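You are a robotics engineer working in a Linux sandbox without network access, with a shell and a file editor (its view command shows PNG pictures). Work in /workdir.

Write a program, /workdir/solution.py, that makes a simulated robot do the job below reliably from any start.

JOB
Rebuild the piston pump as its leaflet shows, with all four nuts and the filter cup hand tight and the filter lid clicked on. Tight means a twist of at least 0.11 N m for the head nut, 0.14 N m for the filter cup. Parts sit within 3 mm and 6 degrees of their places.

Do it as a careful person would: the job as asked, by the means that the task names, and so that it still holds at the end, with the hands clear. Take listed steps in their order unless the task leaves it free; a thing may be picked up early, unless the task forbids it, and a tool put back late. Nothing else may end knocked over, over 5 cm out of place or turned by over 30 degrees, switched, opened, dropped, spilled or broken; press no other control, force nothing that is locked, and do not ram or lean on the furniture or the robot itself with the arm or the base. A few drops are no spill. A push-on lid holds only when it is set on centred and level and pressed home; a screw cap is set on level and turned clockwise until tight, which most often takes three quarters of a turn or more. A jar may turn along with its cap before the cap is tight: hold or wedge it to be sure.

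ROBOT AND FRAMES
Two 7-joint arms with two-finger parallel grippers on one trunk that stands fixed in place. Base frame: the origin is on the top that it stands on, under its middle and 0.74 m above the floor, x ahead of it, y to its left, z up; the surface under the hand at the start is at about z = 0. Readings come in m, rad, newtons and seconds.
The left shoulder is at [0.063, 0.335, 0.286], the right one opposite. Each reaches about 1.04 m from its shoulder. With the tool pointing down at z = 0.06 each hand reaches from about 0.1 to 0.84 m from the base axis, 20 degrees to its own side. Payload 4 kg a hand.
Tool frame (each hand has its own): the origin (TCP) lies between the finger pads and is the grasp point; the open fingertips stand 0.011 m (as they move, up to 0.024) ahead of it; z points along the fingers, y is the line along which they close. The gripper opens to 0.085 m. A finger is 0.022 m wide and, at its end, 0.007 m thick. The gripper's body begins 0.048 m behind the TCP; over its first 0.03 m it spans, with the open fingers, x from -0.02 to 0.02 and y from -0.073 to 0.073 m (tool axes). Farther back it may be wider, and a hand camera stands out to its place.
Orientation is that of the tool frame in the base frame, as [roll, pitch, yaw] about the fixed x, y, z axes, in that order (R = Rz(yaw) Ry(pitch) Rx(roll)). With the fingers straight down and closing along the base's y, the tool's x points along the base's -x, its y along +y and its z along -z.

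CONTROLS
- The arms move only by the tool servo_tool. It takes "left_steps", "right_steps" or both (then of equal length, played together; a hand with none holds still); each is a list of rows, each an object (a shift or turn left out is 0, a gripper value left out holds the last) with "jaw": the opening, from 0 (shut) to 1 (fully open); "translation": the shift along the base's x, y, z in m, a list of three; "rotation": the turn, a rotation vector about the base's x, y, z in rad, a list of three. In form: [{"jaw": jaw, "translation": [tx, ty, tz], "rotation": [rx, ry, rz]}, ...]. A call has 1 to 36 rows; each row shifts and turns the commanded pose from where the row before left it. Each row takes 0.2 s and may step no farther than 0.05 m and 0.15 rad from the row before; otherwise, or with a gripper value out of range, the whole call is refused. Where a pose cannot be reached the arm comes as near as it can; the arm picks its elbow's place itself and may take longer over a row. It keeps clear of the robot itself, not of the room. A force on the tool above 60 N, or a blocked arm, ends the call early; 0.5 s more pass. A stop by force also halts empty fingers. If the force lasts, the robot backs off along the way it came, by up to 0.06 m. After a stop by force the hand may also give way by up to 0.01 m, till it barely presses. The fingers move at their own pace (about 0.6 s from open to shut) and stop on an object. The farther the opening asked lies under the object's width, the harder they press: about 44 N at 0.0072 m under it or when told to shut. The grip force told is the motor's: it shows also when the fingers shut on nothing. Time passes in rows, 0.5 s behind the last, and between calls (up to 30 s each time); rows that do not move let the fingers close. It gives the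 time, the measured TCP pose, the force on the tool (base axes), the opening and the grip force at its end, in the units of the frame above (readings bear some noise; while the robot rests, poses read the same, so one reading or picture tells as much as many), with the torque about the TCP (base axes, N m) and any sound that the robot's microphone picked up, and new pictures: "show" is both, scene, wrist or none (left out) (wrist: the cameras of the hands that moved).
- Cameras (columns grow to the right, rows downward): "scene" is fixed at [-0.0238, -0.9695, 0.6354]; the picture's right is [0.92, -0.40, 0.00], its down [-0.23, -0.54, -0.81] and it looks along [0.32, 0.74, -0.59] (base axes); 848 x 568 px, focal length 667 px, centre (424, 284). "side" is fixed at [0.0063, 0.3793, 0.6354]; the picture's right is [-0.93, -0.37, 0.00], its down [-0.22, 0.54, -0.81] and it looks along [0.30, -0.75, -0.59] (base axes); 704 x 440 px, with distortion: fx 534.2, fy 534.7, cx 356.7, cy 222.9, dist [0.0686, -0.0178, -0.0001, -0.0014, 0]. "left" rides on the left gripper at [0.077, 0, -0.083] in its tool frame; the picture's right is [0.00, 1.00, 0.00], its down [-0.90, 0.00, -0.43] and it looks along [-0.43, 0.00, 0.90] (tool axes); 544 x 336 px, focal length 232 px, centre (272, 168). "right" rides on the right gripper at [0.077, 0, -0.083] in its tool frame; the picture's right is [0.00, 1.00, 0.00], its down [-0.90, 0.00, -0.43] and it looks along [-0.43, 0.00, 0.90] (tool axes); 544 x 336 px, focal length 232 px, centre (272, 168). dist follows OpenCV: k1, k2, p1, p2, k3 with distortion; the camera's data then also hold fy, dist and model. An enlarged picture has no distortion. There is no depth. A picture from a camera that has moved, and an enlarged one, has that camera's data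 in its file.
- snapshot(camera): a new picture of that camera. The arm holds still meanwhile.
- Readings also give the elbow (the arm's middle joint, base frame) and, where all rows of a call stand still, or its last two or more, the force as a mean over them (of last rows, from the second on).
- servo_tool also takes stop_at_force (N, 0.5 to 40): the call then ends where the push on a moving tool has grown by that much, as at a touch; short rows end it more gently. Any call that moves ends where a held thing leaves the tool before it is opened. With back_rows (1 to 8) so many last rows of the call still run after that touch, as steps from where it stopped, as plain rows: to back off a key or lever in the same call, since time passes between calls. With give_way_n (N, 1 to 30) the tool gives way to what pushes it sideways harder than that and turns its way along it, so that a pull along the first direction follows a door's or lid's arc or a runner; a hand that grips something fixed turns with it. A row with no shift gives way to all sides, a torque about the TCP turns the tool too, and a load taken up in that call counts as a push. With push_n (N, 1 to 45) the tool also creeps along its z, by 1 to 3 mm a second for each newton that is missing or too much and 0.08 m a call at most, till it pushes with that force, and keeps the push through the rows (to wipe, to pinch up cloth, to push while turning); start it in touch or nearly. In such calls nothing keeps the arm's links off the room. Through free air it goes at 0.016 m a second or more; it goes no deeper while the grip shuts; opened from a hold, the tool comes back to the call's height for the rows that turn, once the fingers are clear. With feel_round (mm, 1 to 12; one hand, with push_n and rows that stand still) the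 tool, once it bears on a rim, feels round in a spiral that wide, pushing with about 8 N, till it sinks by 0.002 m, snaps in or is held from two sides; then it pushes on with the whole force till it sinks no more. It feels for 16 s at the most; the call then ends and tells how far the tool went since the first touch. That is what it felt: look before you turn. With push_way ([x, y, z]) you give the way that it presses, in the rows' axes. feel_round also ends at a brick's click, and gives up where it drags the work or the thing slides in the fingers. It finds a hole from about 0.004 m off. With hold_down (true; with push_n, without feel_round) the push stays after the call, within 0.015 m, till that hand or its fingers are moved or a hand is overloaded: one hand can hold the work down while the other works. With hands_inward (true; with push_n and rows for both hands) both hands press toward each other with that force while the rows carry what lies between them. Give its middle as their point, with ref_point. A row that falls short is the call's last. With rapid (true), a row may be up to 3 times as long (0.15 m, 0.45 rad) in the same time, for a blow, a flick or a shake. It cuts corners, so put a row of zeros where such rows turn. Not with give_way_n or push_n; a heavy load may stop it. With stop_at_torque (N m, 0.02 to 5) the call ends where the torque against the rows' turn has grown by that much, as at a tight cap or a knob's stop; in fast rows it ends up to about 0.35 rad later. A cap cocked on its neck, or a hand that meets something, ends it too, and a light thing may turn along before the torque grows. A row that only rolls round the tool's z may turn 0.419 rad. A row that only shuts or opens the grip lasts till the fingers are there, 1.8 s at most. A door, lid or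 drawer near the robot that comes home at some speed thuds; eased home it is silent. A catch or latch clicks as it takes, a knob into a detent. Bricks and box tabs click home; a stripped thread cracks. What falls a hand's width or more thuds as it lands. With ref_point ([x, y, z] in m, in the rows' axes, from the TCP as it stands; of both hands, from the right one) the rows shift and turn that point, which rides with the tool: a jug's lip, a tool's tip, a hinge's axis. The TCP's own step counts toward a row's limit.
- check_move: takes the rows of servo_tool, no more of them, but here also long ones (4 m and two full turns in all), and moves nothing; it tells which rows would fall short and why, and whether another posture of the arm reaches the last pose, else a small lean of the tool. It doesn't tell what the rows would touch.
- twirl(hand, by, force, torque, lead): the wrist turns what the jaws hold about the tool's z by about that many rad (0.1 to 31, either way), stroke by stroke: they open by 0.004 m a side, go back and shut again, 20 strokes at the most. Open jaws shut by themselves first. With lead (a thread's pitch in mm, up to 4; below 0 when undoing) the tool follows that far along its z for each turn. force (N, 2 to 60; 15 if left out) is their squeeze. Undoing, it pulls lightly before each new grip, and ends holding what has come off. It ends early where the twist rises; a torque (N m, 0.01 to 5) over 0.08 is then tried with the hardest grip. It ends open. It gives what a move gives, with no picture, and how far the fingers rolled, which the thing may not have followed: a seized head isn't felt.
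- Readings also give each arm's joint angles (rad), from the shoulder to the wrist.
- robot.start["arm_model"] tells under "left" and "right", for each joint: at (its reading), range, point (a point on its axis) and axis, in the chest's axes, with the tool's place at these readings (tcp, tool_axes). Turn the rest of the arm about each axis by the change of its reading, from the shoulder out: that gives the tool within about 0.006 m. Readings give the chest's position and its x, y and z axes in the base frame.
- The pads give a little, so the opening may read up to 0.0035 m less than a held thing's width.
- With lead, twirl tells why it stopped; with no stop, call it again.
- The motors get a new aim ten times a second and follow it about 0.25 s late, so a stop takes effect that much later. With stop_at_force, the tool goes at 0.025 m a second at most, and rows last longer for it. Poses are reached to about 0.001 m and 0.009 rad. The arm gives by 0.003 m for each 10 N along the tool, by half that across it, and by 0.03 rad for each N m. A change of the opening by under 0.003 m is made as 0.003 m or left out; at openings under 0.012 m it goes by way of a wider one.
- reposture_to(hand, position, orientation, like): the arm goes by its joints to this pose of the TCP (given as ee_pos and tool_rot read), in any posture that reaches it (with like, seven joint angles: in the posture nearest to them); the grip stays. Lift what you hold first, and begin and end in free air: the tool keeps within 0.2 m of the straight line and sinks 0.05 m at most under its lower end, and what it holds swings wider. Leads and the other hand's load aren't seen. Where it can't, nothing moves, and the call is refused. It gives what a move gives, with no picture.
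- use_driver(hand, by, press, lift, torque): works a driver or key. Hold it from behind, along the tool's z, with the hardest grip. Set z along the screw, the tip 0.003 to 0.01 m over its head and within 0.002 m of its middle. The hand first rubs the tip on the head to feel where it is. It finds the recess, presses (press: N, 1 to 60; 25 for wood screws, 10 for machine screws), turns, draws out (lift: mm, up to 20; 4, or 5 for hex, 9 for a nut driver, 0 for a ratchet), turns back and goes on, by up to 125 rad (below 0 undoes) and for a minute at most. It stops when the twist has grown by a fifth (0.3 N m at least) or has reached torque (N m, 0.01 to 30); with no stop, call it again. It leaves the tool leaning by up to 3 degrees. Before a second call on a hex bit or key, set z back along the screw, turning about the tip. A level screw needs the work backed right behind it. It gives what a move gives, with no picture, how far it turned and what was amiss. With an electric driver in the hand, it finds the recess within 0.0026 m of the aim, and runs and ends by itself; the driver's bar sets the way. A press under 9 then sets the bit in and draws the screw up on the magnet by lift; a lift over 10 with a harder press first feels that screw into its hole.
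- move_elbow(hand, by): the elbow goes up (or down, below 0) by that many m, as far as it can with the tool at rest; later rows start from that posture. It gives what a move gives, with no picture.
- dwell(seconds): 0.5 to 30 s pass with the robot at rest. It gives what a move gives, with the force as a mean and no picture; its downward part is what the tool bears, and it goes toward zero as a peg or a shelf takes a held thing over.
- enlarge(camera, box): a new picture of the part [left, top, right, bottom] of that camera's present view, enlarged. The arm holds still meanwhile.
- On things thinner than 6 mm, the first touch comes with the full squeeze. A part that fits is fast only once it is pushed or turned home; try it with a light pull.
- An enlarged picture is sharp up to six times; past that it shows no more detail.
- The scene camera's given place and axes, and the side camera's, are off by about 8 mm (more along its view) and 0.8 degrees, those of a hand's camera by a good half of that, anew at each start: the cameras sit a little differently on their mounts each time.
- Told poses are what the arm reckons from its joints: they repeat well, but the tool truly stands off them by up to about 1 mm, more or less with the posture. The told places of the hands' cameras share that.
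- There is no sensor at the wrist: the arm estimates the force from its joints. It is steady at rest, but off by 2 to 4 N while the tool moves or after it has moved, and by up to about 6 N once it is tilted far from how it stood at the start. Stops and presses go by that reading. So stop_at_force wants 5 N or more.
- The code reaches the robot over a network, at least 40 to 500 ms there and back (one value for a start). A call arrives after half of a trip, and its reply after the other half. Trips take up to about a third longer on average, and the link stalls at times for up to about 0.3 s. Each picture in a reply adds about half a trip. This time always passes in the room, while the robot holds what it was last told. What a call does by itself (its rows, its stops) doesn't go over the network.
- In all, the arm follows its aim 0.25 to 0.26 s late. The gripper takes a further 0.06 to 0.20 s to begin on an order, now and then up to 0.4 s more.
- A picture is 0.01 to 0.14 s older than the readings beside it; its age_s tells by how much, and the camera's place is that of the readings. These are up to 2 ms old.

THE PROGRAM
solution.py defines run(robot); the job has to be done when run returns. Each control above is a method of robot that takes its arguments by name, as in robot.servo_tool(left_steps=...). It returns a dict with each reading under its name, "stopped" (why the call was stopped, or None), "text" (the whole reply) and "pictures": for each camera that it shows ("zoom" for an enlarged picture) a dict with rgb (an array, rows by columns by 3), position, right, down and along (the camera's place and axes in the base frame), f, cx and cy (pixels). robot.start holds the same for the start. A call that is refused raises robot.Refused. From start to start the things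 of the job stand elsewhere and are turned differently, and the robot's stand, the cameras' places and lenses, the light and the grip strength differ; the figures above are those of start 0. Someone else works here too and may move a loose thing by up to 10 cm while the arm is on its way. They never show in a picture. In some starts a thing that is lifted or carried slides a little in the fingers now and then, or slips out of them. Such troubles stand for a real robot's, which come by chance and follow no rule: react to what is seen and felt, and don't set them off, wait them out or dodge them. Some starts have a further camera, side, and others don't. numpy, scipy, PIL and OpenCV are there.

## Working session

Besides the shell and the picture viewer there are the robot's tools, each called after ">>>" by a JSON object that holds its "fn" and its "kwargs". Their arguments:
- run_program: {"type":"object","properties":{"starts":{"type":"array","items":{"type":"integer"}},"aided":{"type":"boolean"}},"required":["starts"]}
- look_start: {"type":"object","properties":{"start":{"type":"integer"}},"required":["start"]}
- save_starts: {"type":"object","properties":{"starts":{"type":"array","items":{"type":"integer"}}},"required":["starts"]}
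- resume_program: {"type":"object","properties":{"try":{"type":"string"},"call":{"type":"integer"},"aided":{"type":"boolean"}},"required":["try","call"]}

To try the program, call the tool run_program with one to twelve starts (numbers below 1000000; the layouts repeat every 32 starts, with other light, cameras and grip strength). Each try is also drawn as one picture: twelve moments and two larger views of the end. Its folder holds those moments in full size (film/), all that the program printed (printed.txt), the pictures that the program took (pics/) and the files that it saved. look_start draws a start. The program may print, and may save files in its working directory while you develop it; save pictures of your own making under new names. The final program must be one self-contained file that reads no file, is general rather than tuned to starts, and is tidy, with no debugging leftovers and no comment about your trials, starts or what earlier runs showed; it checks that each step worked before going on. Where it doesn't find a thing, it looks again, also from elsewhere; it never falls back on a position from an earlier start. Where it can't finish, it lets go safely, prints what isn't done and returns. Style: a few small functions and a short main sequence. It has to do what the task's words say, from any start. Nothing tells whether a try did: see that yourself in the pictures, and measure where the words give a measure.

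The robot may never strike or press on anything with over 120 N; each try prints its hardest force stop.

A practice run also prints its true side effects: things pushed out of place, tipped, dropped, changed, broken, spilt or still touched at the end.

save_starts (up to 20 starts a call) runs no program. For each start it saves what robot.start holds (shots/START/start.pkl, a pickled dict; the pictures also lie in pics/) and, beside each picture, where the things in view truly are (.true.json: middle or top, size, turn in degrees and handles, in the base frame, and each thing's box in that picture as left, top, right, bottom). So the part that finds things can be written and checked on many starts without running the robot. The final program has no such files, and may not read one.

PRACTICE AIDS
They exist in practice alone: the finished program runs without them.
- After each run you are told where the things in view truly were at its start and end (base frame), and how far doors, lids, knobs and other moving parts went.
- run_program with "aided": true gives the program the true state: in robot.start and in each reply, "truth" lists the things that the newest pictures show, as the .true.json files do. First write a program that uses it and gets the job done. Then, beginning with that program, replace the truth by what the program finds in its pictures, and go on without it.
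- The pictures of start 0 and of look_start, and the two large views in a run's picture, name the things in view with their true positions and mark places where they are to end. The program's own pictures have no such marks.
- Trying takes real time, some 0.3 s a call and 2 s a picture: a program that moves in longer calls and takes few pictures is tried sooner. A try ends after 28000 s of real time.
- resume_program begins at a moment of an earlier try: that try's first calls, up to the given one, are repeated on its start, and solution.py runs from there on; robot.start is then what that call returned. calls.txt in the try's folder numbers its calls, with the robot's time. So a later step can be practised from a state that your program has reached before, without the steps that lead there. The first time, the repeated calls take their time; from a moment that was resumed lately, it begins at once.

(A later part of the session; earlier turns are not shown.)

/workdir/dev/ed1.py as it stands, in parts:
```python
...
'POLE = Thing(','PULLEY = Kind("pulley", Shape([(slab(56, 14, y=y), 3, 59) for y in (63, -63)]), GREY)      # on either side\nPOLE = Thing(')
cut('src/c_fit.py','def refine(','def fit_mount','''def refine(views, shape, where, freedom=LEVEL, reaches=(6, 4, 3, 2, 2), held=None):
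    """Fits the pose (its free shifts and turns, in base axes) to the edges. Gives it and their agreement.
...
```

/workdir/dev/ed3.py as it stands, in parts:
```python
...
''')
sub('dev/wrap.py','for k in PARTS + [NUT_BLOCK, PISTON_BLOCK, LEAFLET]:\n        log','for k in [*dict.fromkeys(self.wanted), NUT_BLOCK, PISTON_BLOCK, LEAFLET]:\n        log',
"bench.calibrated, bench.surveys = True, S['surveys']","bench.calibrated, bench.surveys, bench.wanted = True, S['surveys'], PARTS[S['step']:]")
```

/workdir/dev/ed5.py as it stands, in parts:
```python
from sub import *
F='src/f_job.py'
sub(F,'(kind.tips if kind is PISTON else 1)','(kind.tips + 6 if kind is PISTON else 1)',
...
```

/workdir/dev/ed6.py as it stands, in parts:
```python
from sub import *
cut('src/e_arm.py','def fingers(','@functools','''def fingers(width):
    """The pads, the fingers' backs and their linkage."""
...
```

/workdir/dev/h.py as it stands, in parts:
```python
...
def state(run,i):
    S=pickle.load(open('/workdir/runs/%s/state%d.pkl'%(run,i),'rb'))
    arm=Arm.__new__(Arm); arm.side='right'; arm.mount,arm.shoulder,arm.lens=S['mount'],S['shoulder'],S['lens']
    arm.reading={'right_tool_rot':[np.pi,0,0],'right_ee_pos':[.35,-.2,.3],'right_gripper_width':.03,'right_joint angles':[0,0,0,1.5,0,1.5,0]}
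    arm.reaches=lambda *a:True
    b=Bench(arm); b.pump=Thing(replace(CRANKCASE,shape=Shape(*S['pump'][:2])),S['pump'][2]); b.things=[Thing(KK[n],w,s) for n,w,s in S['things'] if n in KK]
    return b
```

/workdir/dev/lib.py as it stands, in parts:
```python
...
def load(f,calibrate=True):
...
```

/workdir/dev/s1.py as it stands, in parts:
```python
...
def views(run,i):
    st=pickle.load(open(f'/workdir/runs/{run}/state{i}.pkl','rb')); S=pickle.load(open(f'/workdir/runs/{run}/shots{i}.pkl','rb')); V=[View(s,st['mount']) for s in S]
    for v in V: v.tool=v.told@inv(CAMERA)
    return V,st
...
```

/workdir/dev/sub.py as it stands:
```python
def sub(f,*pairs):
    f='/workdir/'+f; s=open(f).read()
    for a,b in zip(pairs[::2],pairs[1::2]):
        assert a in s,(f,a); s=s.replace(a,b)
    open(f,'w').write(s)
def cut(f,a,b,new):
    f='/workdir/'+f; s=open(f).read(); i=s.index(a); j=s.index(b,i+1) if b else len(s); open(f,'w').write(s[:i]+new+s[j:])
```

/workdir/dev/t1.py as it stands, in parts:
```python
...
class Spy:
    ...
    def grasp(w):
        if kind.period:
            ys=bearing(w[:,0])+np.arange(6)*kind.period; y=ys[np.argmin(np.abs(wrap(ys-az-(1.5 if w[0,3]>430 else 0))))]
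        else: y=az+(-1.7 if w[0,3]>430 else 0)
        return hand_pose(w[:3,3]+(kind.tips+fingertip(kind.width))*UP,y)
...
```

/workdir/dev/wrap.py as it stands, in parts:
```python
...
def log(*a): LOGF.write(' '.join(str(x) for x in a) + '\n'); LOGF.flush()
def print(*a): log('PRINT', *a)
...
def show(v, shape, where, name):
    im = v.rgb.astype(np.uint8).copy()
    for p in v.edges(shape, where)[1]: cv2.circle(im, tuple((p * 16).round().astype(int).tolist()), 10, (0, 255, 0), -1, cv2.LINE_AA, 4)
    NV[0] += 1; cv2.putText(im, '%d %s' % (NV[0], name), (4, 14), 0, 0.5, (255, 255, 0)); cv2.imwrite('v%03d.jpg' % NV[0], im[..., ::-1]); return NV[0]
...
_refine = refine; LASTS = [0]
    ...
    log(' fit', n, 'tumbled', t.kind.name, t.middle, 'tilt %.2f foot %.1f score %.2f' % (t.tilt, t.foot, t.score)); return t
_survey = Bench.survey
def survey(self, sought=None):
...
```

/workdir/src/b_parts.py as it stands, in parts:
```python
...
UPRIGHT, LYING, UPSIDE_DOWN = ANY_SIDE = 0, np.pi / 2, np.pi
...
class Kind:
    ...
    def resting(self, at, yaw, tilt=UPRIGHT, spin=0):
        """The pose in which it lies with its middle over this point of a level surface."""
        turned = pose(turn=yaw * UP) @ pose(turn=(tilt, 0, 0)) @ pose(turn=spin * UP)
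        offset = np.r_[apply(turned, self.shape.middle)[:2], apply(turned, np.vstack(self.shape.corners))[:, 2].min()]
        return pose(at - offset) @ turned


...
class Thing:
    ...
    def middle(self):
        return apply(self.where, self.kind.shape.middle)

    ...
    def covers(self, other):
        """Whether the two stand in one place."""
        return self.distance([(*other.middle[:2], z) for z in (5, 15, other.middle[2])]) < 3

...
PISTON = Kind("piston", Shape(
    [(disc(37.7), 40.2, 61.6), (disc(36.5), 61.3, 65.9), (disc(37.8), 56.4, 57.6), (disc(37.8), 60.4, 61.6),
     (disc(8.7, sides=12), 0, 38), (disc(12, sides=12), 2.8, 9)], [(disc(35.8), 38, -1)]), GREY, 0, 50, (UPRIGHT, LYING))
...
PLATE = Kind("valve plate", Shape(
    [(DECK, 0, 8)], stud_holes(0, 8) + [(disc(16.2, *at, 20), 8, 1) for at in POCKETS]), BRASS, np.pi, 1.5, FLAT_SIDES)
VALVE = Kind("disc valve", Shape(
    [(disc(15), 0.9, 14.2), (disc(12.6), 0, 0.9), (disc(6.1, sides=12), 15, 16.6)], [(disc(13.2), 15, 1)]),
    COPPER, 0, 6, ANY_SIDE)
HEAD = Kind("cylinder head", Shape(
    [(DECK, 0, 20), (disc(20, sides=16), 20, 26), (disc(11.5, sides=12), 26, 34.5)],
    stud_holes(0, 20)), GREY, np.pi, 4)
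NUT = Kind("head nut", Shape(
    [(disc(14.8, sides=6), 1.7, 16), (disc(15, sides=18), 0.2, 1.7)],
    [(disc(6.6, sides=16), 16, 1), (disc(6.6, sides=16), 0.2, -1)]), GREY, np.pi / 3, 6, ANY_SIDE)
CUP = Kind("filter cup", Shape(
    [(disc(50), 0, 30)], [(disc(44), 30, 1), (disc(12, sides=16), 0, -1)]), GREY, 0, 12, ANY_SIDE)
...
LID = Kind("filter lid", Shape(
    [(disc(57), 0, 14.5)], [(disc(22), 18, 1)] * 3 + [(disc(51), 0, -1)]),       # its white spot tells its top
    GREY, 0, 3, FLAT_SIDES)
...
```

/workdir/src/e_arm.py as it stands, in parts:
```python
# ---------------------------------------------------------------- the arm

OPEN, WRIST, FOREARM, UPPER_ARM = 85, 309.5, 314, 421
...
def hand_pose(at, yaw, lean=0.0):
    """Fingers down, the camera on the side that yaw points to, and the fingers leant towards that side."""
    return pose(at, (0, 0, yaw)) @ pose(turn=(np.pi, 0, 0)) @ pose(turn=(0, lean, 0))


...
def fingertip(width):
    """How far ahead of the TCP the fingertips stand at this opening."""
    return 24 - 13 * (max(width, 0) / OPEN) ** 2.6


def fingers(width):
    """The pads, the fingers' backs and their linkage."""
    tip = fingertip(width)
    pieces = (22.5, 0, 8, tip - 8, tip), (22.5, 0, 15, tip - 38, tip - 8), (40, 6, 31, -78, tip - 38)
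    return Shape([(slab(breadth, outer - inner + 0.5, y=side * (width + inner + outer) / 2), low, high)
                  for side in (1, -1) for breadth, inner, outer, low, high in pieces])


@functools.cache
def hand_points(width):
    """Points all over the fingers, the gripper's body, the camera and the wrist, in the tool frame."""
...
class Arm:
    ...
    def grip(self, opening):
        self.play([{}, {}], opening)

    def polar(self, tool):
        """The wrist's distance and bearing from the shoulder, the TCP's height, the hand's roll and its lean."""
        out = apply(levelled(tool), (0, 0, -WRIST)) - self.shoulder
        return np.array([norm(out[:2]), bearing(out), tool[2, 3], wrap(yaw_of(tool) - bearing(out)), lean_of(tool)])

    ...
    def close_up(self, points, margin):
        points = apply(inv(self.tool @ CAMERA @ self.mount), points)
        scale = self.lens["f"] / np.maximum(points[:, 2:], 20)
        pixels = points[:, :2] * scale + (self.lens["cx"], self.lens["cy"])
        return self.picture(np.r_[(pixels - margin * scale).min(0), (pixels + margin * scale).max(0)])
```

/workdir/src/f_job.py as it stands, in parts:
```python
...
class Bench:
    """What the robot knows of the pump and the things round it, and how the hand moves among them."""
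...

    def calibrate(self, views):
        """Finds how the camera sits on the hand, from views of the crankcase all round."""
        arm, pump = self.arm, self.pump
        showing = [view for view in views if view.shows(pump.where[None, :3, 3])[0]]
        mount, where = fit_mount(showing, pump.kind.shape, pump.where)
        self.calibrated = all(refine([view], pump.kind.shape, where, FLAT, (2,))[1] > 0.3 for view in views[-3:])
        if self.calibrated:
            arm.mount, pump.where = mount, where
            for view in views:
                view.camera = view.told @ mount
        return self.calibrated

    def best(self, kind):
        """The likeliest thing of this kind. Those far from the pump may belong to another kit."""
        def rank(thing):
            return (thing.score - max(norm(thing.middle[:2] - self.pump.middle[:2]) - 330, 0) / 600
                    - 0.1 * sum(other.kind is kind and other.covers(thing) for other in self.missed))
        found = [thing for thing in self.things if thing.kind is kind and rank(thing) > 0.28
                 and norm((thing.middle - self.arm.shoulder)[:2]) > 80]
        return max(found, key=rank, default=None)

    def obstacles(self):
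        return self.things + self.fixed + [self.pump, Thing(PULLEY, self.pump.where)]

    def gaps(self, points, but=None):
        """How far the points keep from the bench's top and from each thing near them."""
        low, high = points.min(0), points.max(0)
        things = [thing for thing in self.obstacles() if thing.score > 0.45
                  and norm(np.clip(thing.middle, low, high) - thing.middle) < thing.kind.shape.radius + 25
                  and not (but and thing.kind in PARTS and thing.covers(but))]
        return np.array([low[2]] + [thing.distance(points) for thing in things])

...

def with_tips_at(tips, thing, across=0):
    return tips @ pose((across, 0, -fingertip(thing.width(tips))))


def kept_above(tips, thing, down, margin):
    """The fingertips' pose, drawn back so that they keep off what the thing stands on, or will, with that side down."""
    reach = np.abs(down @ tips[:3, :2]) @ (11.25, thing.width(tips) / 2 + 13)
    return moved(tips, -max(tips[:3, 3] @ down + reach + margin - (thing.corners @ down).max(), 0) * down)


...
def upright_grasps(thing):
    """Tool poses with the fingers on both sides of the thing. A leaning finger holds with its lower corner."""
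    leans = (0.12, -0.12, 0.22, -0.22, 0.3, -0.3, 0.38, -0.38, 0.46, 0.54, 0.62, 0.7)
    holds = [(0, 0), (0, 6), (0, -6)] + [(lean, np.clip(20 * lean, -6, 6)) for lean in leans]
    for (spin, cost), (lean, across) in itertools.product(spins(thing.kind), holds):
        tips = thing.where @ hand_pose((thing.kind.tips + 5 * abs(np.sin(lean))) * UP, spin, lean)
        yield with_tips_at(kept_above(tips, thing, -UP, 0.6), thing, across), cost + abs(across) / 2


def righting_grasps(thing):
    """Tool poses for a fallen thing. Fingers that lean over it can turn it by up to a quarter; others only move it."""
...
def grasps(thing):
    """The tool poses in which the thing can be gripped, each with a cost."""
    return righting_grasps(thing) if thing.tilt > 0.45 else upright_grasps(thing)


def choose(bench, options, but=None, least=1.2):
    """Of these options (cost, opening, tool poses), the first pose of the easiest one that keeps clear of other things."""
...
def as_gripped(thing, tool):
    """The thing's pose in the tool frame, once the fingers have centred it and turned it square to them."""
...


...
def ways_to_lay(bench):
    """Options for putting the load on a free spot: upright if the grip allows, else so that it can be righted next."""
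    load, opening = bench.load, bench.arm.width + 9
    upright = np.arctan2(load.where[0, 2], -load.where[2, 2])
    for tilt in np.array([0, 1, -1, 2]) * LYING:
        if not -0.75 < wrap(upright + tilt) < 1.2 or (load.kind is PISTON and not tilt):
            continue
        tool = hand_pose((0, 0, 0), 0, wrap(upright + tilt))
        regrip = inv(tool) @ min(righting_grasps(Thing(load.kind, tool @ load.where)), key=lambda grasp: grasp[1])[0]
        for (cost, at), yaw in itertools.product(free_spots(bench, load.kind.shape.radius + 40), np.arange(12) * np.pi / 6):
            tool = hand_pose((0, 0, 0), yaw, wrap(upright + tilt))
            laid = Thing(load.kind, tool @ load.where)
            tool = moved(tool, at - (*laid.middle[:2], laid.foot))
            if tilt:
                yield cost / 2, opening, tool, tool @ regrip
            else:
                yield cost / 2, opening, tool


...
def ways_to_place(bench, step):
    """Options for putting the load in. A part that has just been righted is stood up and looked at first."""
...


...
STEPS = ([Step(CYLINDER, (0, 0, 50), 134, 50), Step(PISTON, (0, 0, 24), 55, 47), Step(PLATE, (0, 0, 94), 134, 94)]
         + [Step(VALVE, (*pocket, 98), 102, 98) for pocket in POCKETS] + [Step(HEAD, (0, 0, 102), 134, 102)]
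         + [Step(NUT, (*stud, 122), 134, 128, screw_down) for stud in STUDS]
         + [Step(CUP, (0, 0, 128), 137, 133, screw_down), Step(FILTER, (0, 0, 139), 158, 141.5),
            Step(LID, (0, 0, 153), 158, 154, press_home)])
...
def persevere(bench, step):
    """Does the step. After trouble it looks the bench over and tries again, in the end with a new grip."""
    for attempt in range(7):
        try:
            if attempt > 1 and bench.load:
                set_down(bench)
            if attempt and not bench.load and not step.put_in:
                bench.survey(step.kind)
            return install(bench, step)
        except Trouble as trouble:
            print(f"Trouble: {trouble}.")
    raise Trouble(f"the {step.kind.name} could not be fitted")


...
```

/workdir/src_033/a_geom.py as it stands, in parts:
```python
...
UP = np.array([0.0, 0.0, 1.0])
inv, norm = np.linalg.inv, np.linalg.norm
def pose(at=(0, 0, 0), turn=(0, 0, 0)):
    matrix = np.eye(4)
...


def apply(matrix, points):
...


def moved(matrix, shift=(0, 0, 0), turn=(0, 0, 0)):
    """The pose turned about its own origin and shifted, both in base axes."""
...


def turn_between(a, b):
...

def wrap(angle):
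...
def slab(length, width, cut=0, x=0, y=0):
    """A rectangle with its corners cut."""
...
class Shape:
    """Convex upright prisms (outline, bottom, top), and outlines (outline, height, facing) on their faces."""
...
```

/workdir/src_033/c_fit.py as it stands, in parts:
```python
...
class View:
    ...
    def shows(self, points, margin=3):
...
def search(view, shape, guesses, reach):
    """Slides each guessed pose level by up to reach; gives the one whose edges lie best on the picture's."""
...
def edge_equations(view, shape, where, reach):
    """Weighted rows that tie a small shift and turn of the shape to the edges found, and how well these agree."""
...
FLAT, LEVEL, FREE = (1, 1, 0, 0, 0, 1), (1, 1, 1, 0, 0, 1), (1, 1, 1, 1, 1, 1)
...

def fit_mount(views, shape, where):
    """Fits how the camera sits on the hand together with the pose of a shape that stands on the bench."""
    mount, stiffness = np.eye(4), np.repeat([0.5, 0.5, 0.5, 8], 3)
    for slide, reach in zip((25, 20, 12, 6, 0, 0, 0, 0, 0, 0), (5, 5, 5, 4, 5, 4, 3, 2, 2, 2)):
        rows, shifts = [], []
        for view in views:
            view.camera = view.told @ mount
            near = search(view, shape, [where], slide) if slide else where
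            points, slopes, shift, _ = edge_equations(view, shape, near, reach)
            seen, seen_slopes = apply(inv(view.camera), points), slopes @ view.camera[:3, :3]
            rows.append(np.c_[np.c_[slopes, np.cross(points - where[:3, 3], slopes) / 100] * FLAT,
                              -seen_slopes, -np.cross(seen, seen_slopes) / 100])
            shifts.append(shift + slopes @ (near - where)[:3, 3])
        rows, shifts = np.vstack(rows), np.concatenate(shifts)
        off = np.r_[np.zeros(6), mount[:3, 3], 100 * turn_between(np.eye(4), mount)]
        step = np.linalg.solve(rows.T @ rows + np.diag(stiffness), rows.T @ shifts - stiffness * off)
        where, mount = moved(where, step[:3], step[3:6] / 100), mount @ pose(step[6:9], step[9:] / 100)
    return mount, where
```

```bash
cd /workdir/dev && python - <<'E'
from sub import *
cut('src/c_fit.py','def fit_mount(','# ------' if False else None,'''def fit_mount(views, shape, where, finger_view, finger_shape):
    """Fits how the camera sits on the hand to the fingers and to a shape on the bench, whose pose is fitted too."""
    mount, stiffness = np.eye(4), np.repeat([0.5, 0.5, 0.5, 8], 3)
    for slide, reach in zip((25, 20, 12, 6, 0, 0, 0, 0, 0, 0), (5, 5, 5, 4, 5, 4, 3, 2, 2, 2)):
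        rows, shifts = [], []
        sights = [(view, shape, where, FLAT) for view in views] + [(finger_view, finger_shape, finger_view.tool, 0)]
        for view, target, at, freedom in sights:
            view.camera = view.told @ mount
            near = search(view, target, [at], slide) if slide else at
            points, slopes, shift, _ = edge_equations(view, target, near, reach)
            seen, seen_slopes = apply(inv(view.camera), points), slopes @ view.camera[:3, :3]
            rows.append(np.c_[np.c_[slopes, np.cross(points - at[:3, 3], slopes) / 100] * freedom,
                              -seen_slopes, -np.cross(seen, seen_slopes) / 100])
            shifts.append(shift + slopes @ (near - at)[:3, 3])
        rows, shifts = np.vstack(rows), np.concatenate(shifts)
        off = np.r_[np.zeros(6), mount[:3, 3], 100 * turn_between(np.eye(4), mount)]
        step = np.linalg.solve(rows.T @ rows + np.diag(stiffness), rows.T @ shifts - stiffness * off)
        where, mount = moved(where, step[:3], step[3:6] / 100), mount @ pose(step[6:9], step[9:] / 100)
    return mount, where


''')
sub('src/e_arm.py','''@functools.cache
''','''def finger_sides(width):
    """The light faces that the nearly shut fingers turn to the camera."""
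    return Shape([(slab(0.2, 5.25, x=9, y=side * (width / 2 + 3.87)), -11.1, 23.5) for side in (1, -1)])


@functools.cache
''')
cut('src/f_job.py','    def calibrate(self, views):','        if self.calibrated:\n            arm.mount','''    def calibrate(self, views):
        """Finds how the camera sits on the hand, from views of the crankcase all round and one of the fingers."""
        arm, pump = self.arm, self.pump
        arm.grip(15)
        sides = finger_sides(arm.width)
        own = arm.close_up(apply(arm.tool, np.vstack(sides.corners)), 14)
        own.screens = []
        showing = [view for view in views if view.shows(pump.where[None, :3, 3])[0]]
        mount, where = fit_mount(showing, pump.kind.shape, pump.where, own, sides)
        checks = [(view, pump.kind.shape, where) for view in views[-3:]] + [(own, sides, own.tool)]
        self.calibrated = all(edge_equations(*check, 2)[3] > 0.3 for check in checks)
''')
sub('src/f_job.py','''def with_tips_at(tips, thing, across=0):
    return tips @ pose((across, 0, -fingertip(thing.width(tips))))
''','''def with_tips_at(tips, thing):
    return tips @ pose(-fingertip(thing.width(tips)) * UP)
''','''spin, lean)
        yield with_tips_at(kept_above(tips, thing, -UP, 0.6), thing, across), cost''','''spin, lean)
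        yield with_tips_at(kept_above(tips @ pose((across, 0, 0)), thing, -UP, 0.6), thing), cost''',
'''        tool = hand_pose((0, 0, 0), 0, wrap(upright + tilt))
        regrip = inv(tool) @ min(righting_grasps(Thing(load.kind, tool @ load.where)), key=lambda grasp: grasp[1])[0]
''','''        tool = hand_pose((0, 0, 0), 0, wrap(upright + tilt))
        regrip = inv(tool) @ min(grasps(Thing(load.kind, tool @ load.where)), key=lambda grasp: grasp[1])[0]
''')
cut('src/f_job.py','    def best(self, kind):','    def obstacles','''    def best(self, kind):
        """The likeliest thing of this kind. Those far from the pump may belong to another kit, small ones above all."""
        def rank(thing):
            beyond = max(norm(thing.middle[:2] - self.pump.middle[:2]) - 335, 0)
            return (thing.score - beyond / 600 - (kind in (NUT, VALVE)) * min(beyond / 60, 0.25)
                    - 0.1 * sum(other.kind is kind and other.covers(thing) for other in self.missed))
        found = [thing for thing in self.things if thing.kind is kind and rank(thing) > 0.28
                 and norm((thing.middle - self.arm.shoulder)[:2]) > 80]
        return max(found, key=rank, default=None)

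''')
sub('src/f_job.py','''        except Trouble as trouble:
            print(f"Trouble: {trouble}.")''','''        except (Trouble, bench.arm.robot.Refused) as trouble:
            print(f"Trouble: {trouble}.")''')
sub('dev/wrap.py',"_survey = Bench.survey","""_fit_mount = fit_mount
def fit_mount(views, shape, where, own, sides):
    m, w = _fit_mount(views, shape, where, own, sides); f, s = _refine([own], sides, own.tool, LEVEL)
    log(' calib', (inv(own.tool) @ f)[:3, 3], '%.2f' % s, show(own, sides, own.tool, 'fingers'), ['%.2f' % edge_equations(v, shape, w, 2)[3] for v in views]); return m, w
_survey = Bench.survey""")
E
cat > a.py <<'E'
from h import *
b=state('033_start91',9); t=[t for t in b.things if t.kind is NUT and t.middle[0]<40][0]
def opt(thing):
    def option(tool,cost=0):
        width=thing.width(tool); return cost+15*(width>70) if width<82 else np.inf,min(width+12,OPEN),tool
    t0=time.time(); tool=choose(b,itertools.starmap(option,grasps(thing)),thing,least=-3)
    print(thing.kind.name,'tilt %.2f'%thing.tilt,b.arm.polar(tool),'roll %.2f'%tool[2,1],'w %.1f'%thing.width(tool),b.gaps(apply(tool,hand_points(round(option(tool)[1]))),thing).round(1),'%.1fs'%(time.time()-t0)); return tool
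opt(t)
b=state('033_start101',1); b.things+=[Thing(PISTON,PISTON.resting(np.array([251.75,-92.7,0]),2.7603,LYING))]; opt(b.things[-1])
b=state('033_start78',2)
def chain(th):
    for n in range(5):
        tool=opt(th); b.load=Thing(th.kind,as_gripped(th,tool)); b.arm.reading['right_gripper_width']=th.width(tool)/1e3
        try:
            step=[s for s in STEPS if s.kind is th.kind][0]; p=choose(b,ways_to_place(b,step)); print('   place',b.arm.polar(p)); return
        except Trouble:
            t0=time.time(); p=choose(b,ways_to_lay(b)); th=Thing(th.kind,p@b.load.where); print('   lay',b.arm.polar(p),th.middle,'tilt %.2f foot %.1f'%(th.tilt,th.foot),'%.1fs'%(time.time()-t0))
for k,at,yaw,tilt,spin in [(PLATE,(327,-25,12),LYING,LYING,LYING),(PLATE,(327,-25,12),-LYING,LYING,LYING),(PLATE,(400,60,0),0.4,np.pi,0),(PLATE,(400,60,0),0.4,0.25,0.6),(PLATE,(400,60,0),0.4,2.98,0.6),(HEAD,(400,60,0),0.4,2.7,0),(LID,(400,60,0),0.4,np.pi,0),(CUP,(400,60,0),0.4,np.pi,0)]:
    print('==',k.name,tilt); b.things=[t for t in b.things if t.kind is not k and norm(t.middle[:2]-at[:2])>70]; chain(Thing(k,k.resting(np.array(at),yaw,tilt,spin)))
E
python a.py
```

```text
head nut tilt 0.00 [262.59   0.89  31.14   2.55   0.7 ] roll 0.00 w 14.8 [ 6.   1.2 72.1 55.8 61.7] 0.3s
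piston tilt 1.57 [304.89   0.89  39.33   0.3   -0.  ] roll 0.00 w 37.7 [ 18.6  41.8  17.8   2.   36.6  43.3  25.6 117.1  21.7  45.7] 0.1s
== valve plate 1.5707963267948966
valve plate tilt 1.57 [405.36   0.85  85.61  -0.85  -0.  ] roll 0.00 w 56.0 [68.9 80.9  5.   9.9] 0.2s
   lay [499.09   1.45  73.61  -1.45   0.  ] [120.29 165.43  39.  ] tilt 1.57 foot -0.0 1.6s
valve plate tilt 1.57 [601.05   0.97  43.59   2.17   1.  ] roll -0.00 w 56.0 [25.1 91.2 29.1 42.9 72. ] 0.1s
   lay [652.92   1.41  23.58  -0.36  -0.57] [ 80.29 165.43   4.  ] tilt 0.00 foot -0.0 2.1s
valve plate tilt 0.00 [495.85   1.53  21.11  -0.48  -0.  ] roll 0.00 w 56.0 [ 4.4 83.5] 0.1s
   place [352.69   0.9  115.11   0.67   0.  ]
== valve plate 1.5707963267948966
valve plate tilt 1.57 [405.36   0.85  85.61  -0.85  -0.  ] roll -0.00 w 56.0 [68.9 80.9  5.   9.9] 0.2s
   lay [499.09   1.45  73.61  -1.97   0.  ] [120.29 165.43  39.  ] tilt 1.57 foot -0.0 1.8s
valve plate tilt 1.57 [661.04   1.85  43.59  -2.37   1.  ] roll 0.00 w 56.0 [25.1 86.5] 0.1s
   lay [652.92   1.41  23.58  -0.36  -0.57] [ 80.29 165.43   4.  ] tilt 0.00 foot -0.0 2.1s
valve plate tilt 0.00 [495.85   1.53  21.11  -0.48   0.  ] roll 0.00 w 56.0 [ 4.4 83.5] 0.1s
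   place [352.69   0.9  115.11   0.67   0.  ]
== valve plate 3.141592653589793
valve plate tilt 3.14 [678.8    1.22  18.02  -2.39   1.  ] roll -0.00 w 78.0 [ 2.6  3.6 23.3 84.1  7.  32.4 59.4] 0.2s
   lay [441.91   1.16  35.24  -1.68  -0.57] [ 80.29 165.43  28.  ] tilt 1.57 foot -0.0 2.9s
valve plate tilt 1.57 [669.35   1.9   29.35  -2.43   1.  ] roll 0.00 w 78.0 [13.9 64.5] 0.1s
   lay [649.89   1.41  18.53  -0.36  -0.57] [ 80.29 165.43   4.  ] tilt 0.00 foot -0.0 2.2s
valve plate tilt 0.00 [495.85   1.53  21.11   1.09   0.  ] roll 0.00 w 56.0 [ 4.4 66.1] 0.1s
   place [352.69   0.9  115.11   0.67  -0.  ]
== valve plate 0.25
valve plate tilt 0.25 [508.37   0.84  31.77   0.17   0.02] roll -0.20 w 56.0 [ 6.5  5.2 71.6 53.7 55.7] 0.3s
   place [382.31   0.96 115.85   0.61  -0.12]
== valve plate 2.98
valve plate tilt 2.98 [453.17   1.41  26.53  -1.61   1.  ] roll 0.13 w 56.0 [ 2.6 38.9 22.  32.1 61.9 16.9 32.4] 0.2s
   lay [439.8    1.1   49.8   -1.62  -0.66] [ 80.29 165.43  39.  ] tilt 1.57 foot -0.0 2.7s
valve plate tilt 1.57 [673.17   1.91  43.59  -2.43   1.  ] roll 0.00 w 56.0 [25.1 72.4] 0.1s
   lay [652.92   1.41  23.58  -0.36  -0.57] [ 80.29 165.43   4.  ] tilt 0.00 foot -0.0 2.1s
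valve plate tilt 0.00 [495.85   1.53  21.11  -0.48   0.  ] roll 0.00 w 56.0 [ 4.4 83.5] 0.1s
   place [352.69   0.9  115.11   0.67  -0.  ]
== cylinder head 2.7
cylinder head tilt 2.70 [465.55   0.45  49.47   1.52   0.7 ] roll -0.00 w 78.0 [ 33.8   4.5 116.3  73.9 110.8  28.4  13.8] 0.2s
   lay [499.74   1.    43.87  -1.52  -0.43] [200.29 165.43  28.  ] tilt 1.57 foot -0.0 2.8s
cylinder head tilt 1.57 [636.32   1.72  29.35  -2.24   1.  ] roll 0.00 w 78.0 [13.9 89.3 79.5] 0.1s
   lay [649.89   1.41  18.53  -0.36  -0.57] [ 80.29 165.43  10.59] tilt 0.00 foot -0.0 1.7s
cylinder head tilt 0.00 [495.85   1.53  23.61   1.09   0.  ] roll 0.00 w 56.0 [ 6.9 66.1] 0.1s
   place [352.69   0.9  125.61   0.67   0.  ]
== filter lid 3.141592653589793
filter lid tilt 3.14 [567.73   1.35  21.16  -2.     1.  ] roll -0.00 w 56.9 [  2.8  23.1  15.5 123.9  17.7  45.9] 1.4s
   lay [604.88   1.09  40.64  -1.09  -0.57] [160.29 205.43  28.5 ] tilt 1.57 foot -0.0 3.3s
filter lid tilt 1.57 [563.71   1.89  32.98  -1.89   1.  ] roll 0.00 w 57.0 [ 14.6 103.3] 0.1s
   lay [652.82   1.41  23.4   -0.36  -0.57] [ 80.29 165.43   7.25] tilt 0.00 foot -0.0 1.7s
filter lid tilt 0.00 [495.85   1.53  22.4   -0.48   0.  ] roll 0.00 w 57.0 [ 6.  83.2] 0.6s
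   place [352.69   0.9  176.4    0.67   0.  ]
== filter cup 3.141592653589793
filter cup tilt 3.14 [568.2    1.36  21.88  -2.     1.  ] roll -0.00 w 49.9 [  2.5  24.8  16.2 124.5  20.2  48.4] 1.4s
   lay [601.64   1.1   38.25  -1.1   -0.57] [160.29 205.43  25.  ] tilt 1.57 foot -0.0 3.2s
filter cup tilt 1.57 [562.8    1.88  30.2   -1.88   1.  ] roll 0.00 w 50.0 [ 10.9 107.3] 0.1s
   lay [647.63   0.89  28.23  -0.36  -0.57] [320.29  85.43  15.  ] tilt 0.00 foot -0.0 1.7s
filter cup tilt 0.00 [490.24   1.01  32.73  -0.49   0.  ] roll 0.00 w 50.0 [14.5 65.8 28.9 28.4 48.1] 2.0s
   place [352.69   0.9  165.73   0.67   0.  ]
```

```bash
cd /workdir; wc -l src/*; cat src/e_arm.py
```

```text
  117 src/a_geom.py
  122 src/b_parts.py
  160 src/c_fit.py
  113 src/d_find.py
  196 src/e_arm.py
  602 src/f_job.py
 1310 total
# ---------------------------------------------------------------- the arm

OPEN, WRIST, FOREARM, UPPER_ARM = 85, 309.5, 314, 421
NEAREST, FARTHEST = 250, 712     # the wrist's reach from the shoulder
CAMERA = pose((76.8, 0, -82.6), (0, -0.445, 0)) @ pose(turn=(0, 0, np.pi / 2))
PICTURE = np.array([544, 336])


class Trouble(Exception):
    """A step did not work."""


def hand_pose(at, yaw, lean=0.0):
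    """Fingers down, the camera on the side that yaw points to, and the fingers leant towards that side."""
    return pose(at, (0, 0, yaw)) @ pose(turn=(np.pi, 0, 0)) @ pose(turn=(0, lean, 0))


def yaw_of(tool):
    return np.arctan2(tool[0, 1], -tool[1, 1])


def lean_of(tool):
    return np.arctan2(tool[2, 0], -tool[2, 2])


def levelled(tool):
    """The pose with the line between its fingers made level."""
    return hand_pose(tool[:3, 3], yaw_of(tool), lean_of(tool))


def fingertip(width):
    """How far ahead of the TCP the fingertips stand at this opening."""
    return 24 - 13 * (max(width, 0) / OPEN) ** 2.6


def fingers(width):
    """The pads, the fingers' backs and their linkage."""
    tip = fingertip(width)
    pieces = (22.5, 0, 8, tip - 8, tip), (22.5, 0, 15, tip - 38, tip - 8), (40, 6, 31, -78, tip - 38)
    return Shape([(slab(breadth, outer - inner + 0.5, y=side * (width + inner + outer) / 2), low, high)
                  for side in (1, -1) for breadth, inner, outer, low, high in pieces])


def finger_sides(width):
    """The light faces that the nearly shut fingers turn to the camera."""
    return Shape([(slab(0.2, 5.25, x=9, y=side * (width / 2 + 3.87)), -11.1, 23.5) for side in (1, -1)])


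@functools.cache
def hand_points(width):
    """Points all over the fingers, the gripper's body, the camera and the wrist, in the tool frame."""
    palm = slab(40, width + 20), -78, fingertip(width) - 48
    body = Shape([palm, (slab(46, 50, x=80), -112, -66), (slab(60, 30, x=50), -150, -112)]
                 + [(disc(96, sides=10), z - 50, z) for z in range(-110, -300, -50)])
    grids = [itertools.product(*(np.linspace(low, high, 2 + int((high - low) / (4 if high - low < 35 else 12)))
                                 for low, high in zip(box.min(0), box.max(0)))) for box in fingers(width).corners]
    return np.r_[list(itertools.chain(*grids)), body.edges[:, :3]]


class Arm:
    def __init__(self, robot, side):
        self.robot, self.side, self.reading = robot, side, robot.start
        joints = np.array(robot.start["arm_model"][side]["point"]) + robot.start["chest position"]
        self.shoulder = np.r_[joints[0, :2], joints[1, 2]] * 1000
        self.lens = {key: robot.start["pictures"][side][key] for key in ("f", "cx", "cy")}
        self.mount, self.heard = np.eye(4), ""

    def call(self, control, **arguments):
        self.reading = getattr(self.robot, control)(**arguments)
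        self.heard += self.reading["text"].partition("heard:")[2].partition("\n")[0]
        return self.reading

    @property
    def tool(self):
        turn = Rotation.from_euler("xyz", self.reading[self.side + "_tool_rot"]).as_rotvec()
        return pose(np.array(self.reading[self.side + "_ee_pos"]) * 1000, turn)

    @property
    def joints(self):
        return self.reading[self.side + "_joint angles"]

    @property
    def width(self):
        return self.reading[self.side + "_gripper_width"] * 1000

    def holds(self, width, within=3.5):
        return abs(self.width - width) < within and self.reading[self.side + "_grasp_force"] > 6

    def rows(self, path):
        return [{"translation": ((b - a)[:3, 3] / 1000).tolist(), "rotation": turn_between(a, b).tolist()}
                for a, b in zip([self.tool] + path, path)]

    def play(self, rows, opening=None, **options):
        """Runs the rows. Tells whether they ran to their end."""
        if opening is not None:
            rows[0]["jaw"] = float(np.clip(opening / OPEN, 0, 1))
        return not any(self.call("servo_tool", **{self.side + "_steps": rows[k:k + 36]}, **options)["stopped"]
                       for k in range(0, len(rows), 36))

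    def shift(self, by, turn=(0, 0, 0), step=30, swing=0.12, **options):
        count = int(max(norm(by) / step, norm(turn) / swing)) + 1
        shifts = np.diff(np.linspace(0, by, count + 1).round(1), axis=0) / 1000       # rows resolve 0.1 mm
        return self.play([{"translation": shift.tolist(), "rotation": (np.array(turn) / count).tolist()}
                          for shift in shifts], **options)

    def glide(self, goal, start=None, **options):
        start = self.tool if start is None else start
        return self.shift((goal - start)[:3, 3], turn_between(start, goal), **options)

    def grip(self, opening):
        self.play([{}, {}], opening)

    def polar(self, tool):
        """The wrist's distance and bearing from the shoulder, the TCP's height, the hand's roll and its lean."""
        out = apply(levelled(tool), (0, 0, -WRIST)) - self.shoulder
        return np.array([norm(out[:2]), bearing(out), tool[2, 3], wrap(yaw_of(tool) - bearing(out)), lean_of(tool)])

    def station(self):
        """The present pose in polar form, with the roll counted as the last joint stands."""
        here, joint = self.polar(self.tool), self.joints[6] + self.joints[4] * (self.joints[5] < 0)
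        here[3] = joint + wrap(here[3] - joint)
        return here

    def from_polar(self, radius, way, height, roll, lean):
        tool = hand_pose((0, 0, height), way + roll, lean)
        tool[:2, 3] = (self.shoulder + radius * heading(way) + WRIST * tool[:3, 2])[:2]
        return tool

    def raised(self, station, height):
        """The station at this height or above, drawn in as far as the arm's reach needs."""
        height = max(height, station[2])
        rise = height + WRIST * np.cos(station[4]) - self.shoulder[2]
        return np.r_[min(station[0], np.sqrt(FARTHEST ** 2 - rise ** 2)), station[1], height, station[3:]]

    def arc(self, stations):
        """Poses a row apart through these polar stations. Such a path swings round the arm's own base."""
        path = []
        for a, b in zip(stations, stations[1:]):
            radius, way, height, _, lean = np.abs(b - a)
            length = np.hypot(np.hypot(radius, way * max(a[0], b[0])), height) + WRIST * (lean + way * max(
                abs(np.sin(a[4])), abs(np.sin(b[4]))))
            count = int(np.ceil(max(length / 46, (abs((b - a)[[1, 3]].sum()) + lean) / 0.14) - 0.02))
            path += [self.from_polar(*(a + (b - a) * (k + 1) / count)) for k in range(count)]
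        return path

    def swing(self, *stations, **options):
        if abs(self.tool[2, 1]) > 0.02:
            self.glide(levelled(self.tool))
        return self.play(self.rows(self.arc([self.station(), *map(np.array, stations)])) or [{}], **options)

    def relax(self):
        """Where the joints have strayed towards their ends, rises and takes the plain posture, with the elbow on top."""
        flipped = abs(self.joints[4]) > 2
        strayed = flipped or abs(self.joints[2]) > 1.1
        if strayed:
            self.swing(self.raised(self.station(), 360 if flipped else 230))
            _, way, _, roll, _ = self.polar(self.tool)
            with contextlib.suppress(self.robot.Refused):
                self.call("reposture_to", hand=self.side, position=self.reading[self.side + "_ee_pos"],
                          orientation=self.reading[self.side + "_tool_rot"], like=[way, 0.1, 0, 1.5, 0, 1.6, roll])
        return strayed

    def strain(self, tool):
        """How awkward the pose is for the arm; infinite where it is out of reach."""
        out = apply(levelled(tool), (0, 0, -WRIST)) - self.shoulder
        span, (radius, way, _, roll, lean) = norm(out), self.polar(tool)
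        margin = min(span - NEAREST, FARTHEST - span, 100 * (2.85 - abs(roll)), 300 * (2.1 - abs(way)))
        if margin < 0:
            return np.inf
        pitch = np.arctan2(radius, out[2]) + np.arccos((span ** 2 + FOREARM ** 2 - UPPER_ARM ** 2) / (2 * span * FOREARM))
        forearm = (np.sin(pitch) * heading(way) + np.cos(pitch) * UP) @ tool[:3, :3]
        last_joint = bearing(forearm)
        return max(20 - margin, 0) / 4 + abs(roll) / 4 + 30 * abs(lean) + 20 * max(abs(last_joint) - 2.6, 0)

    def reaches(self, station):
        path = self.arc([self.station(), station])
        rows = self.rows(path[::-1 - len(path) // 30][::-1]) or [{}]
        return "would fall short" not in self.robot.check_move(**{self.side + "_steps": rows})["text"]

    def picture(self, box):
        """Enlarges this box of the hand camera's view, at most six times."""
        half = np.clip((np.array(box[2:]) - box[:2]) / 2, PICTURE / 12, PICTURE / 2)
        middle = np.clip((np.array(box[2:]) + box[:2]) / 2, half, PICTURE - half)
        reply = self.robot.enlarge(camera=self.side, box=np.r_[middle - half, middle + half].round().astype(int).tolist())
        view = View(reply["pictures"]["zoom"], self.mount)
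        view.tool = view.told @ inv(CAMERA)
        view.screens.append(Thing(Kind("fingers", fingers(self.width), GREY), view.tool))
        return view

    def close_up(self, points, margin):
        points = apply(inv(self.tool @ CAMERA @ self.mount), points)
        scale = self.lens["f"] / np.maximum(points[:, 2:], 20)
        pixels = points[:, :2] * scale + (self.lens["cx"], self.lens["cy"])
        return self.picture(np.r_[(pixels - margin * scale).min(0), (pixels + margin * scale).max(0)])
```

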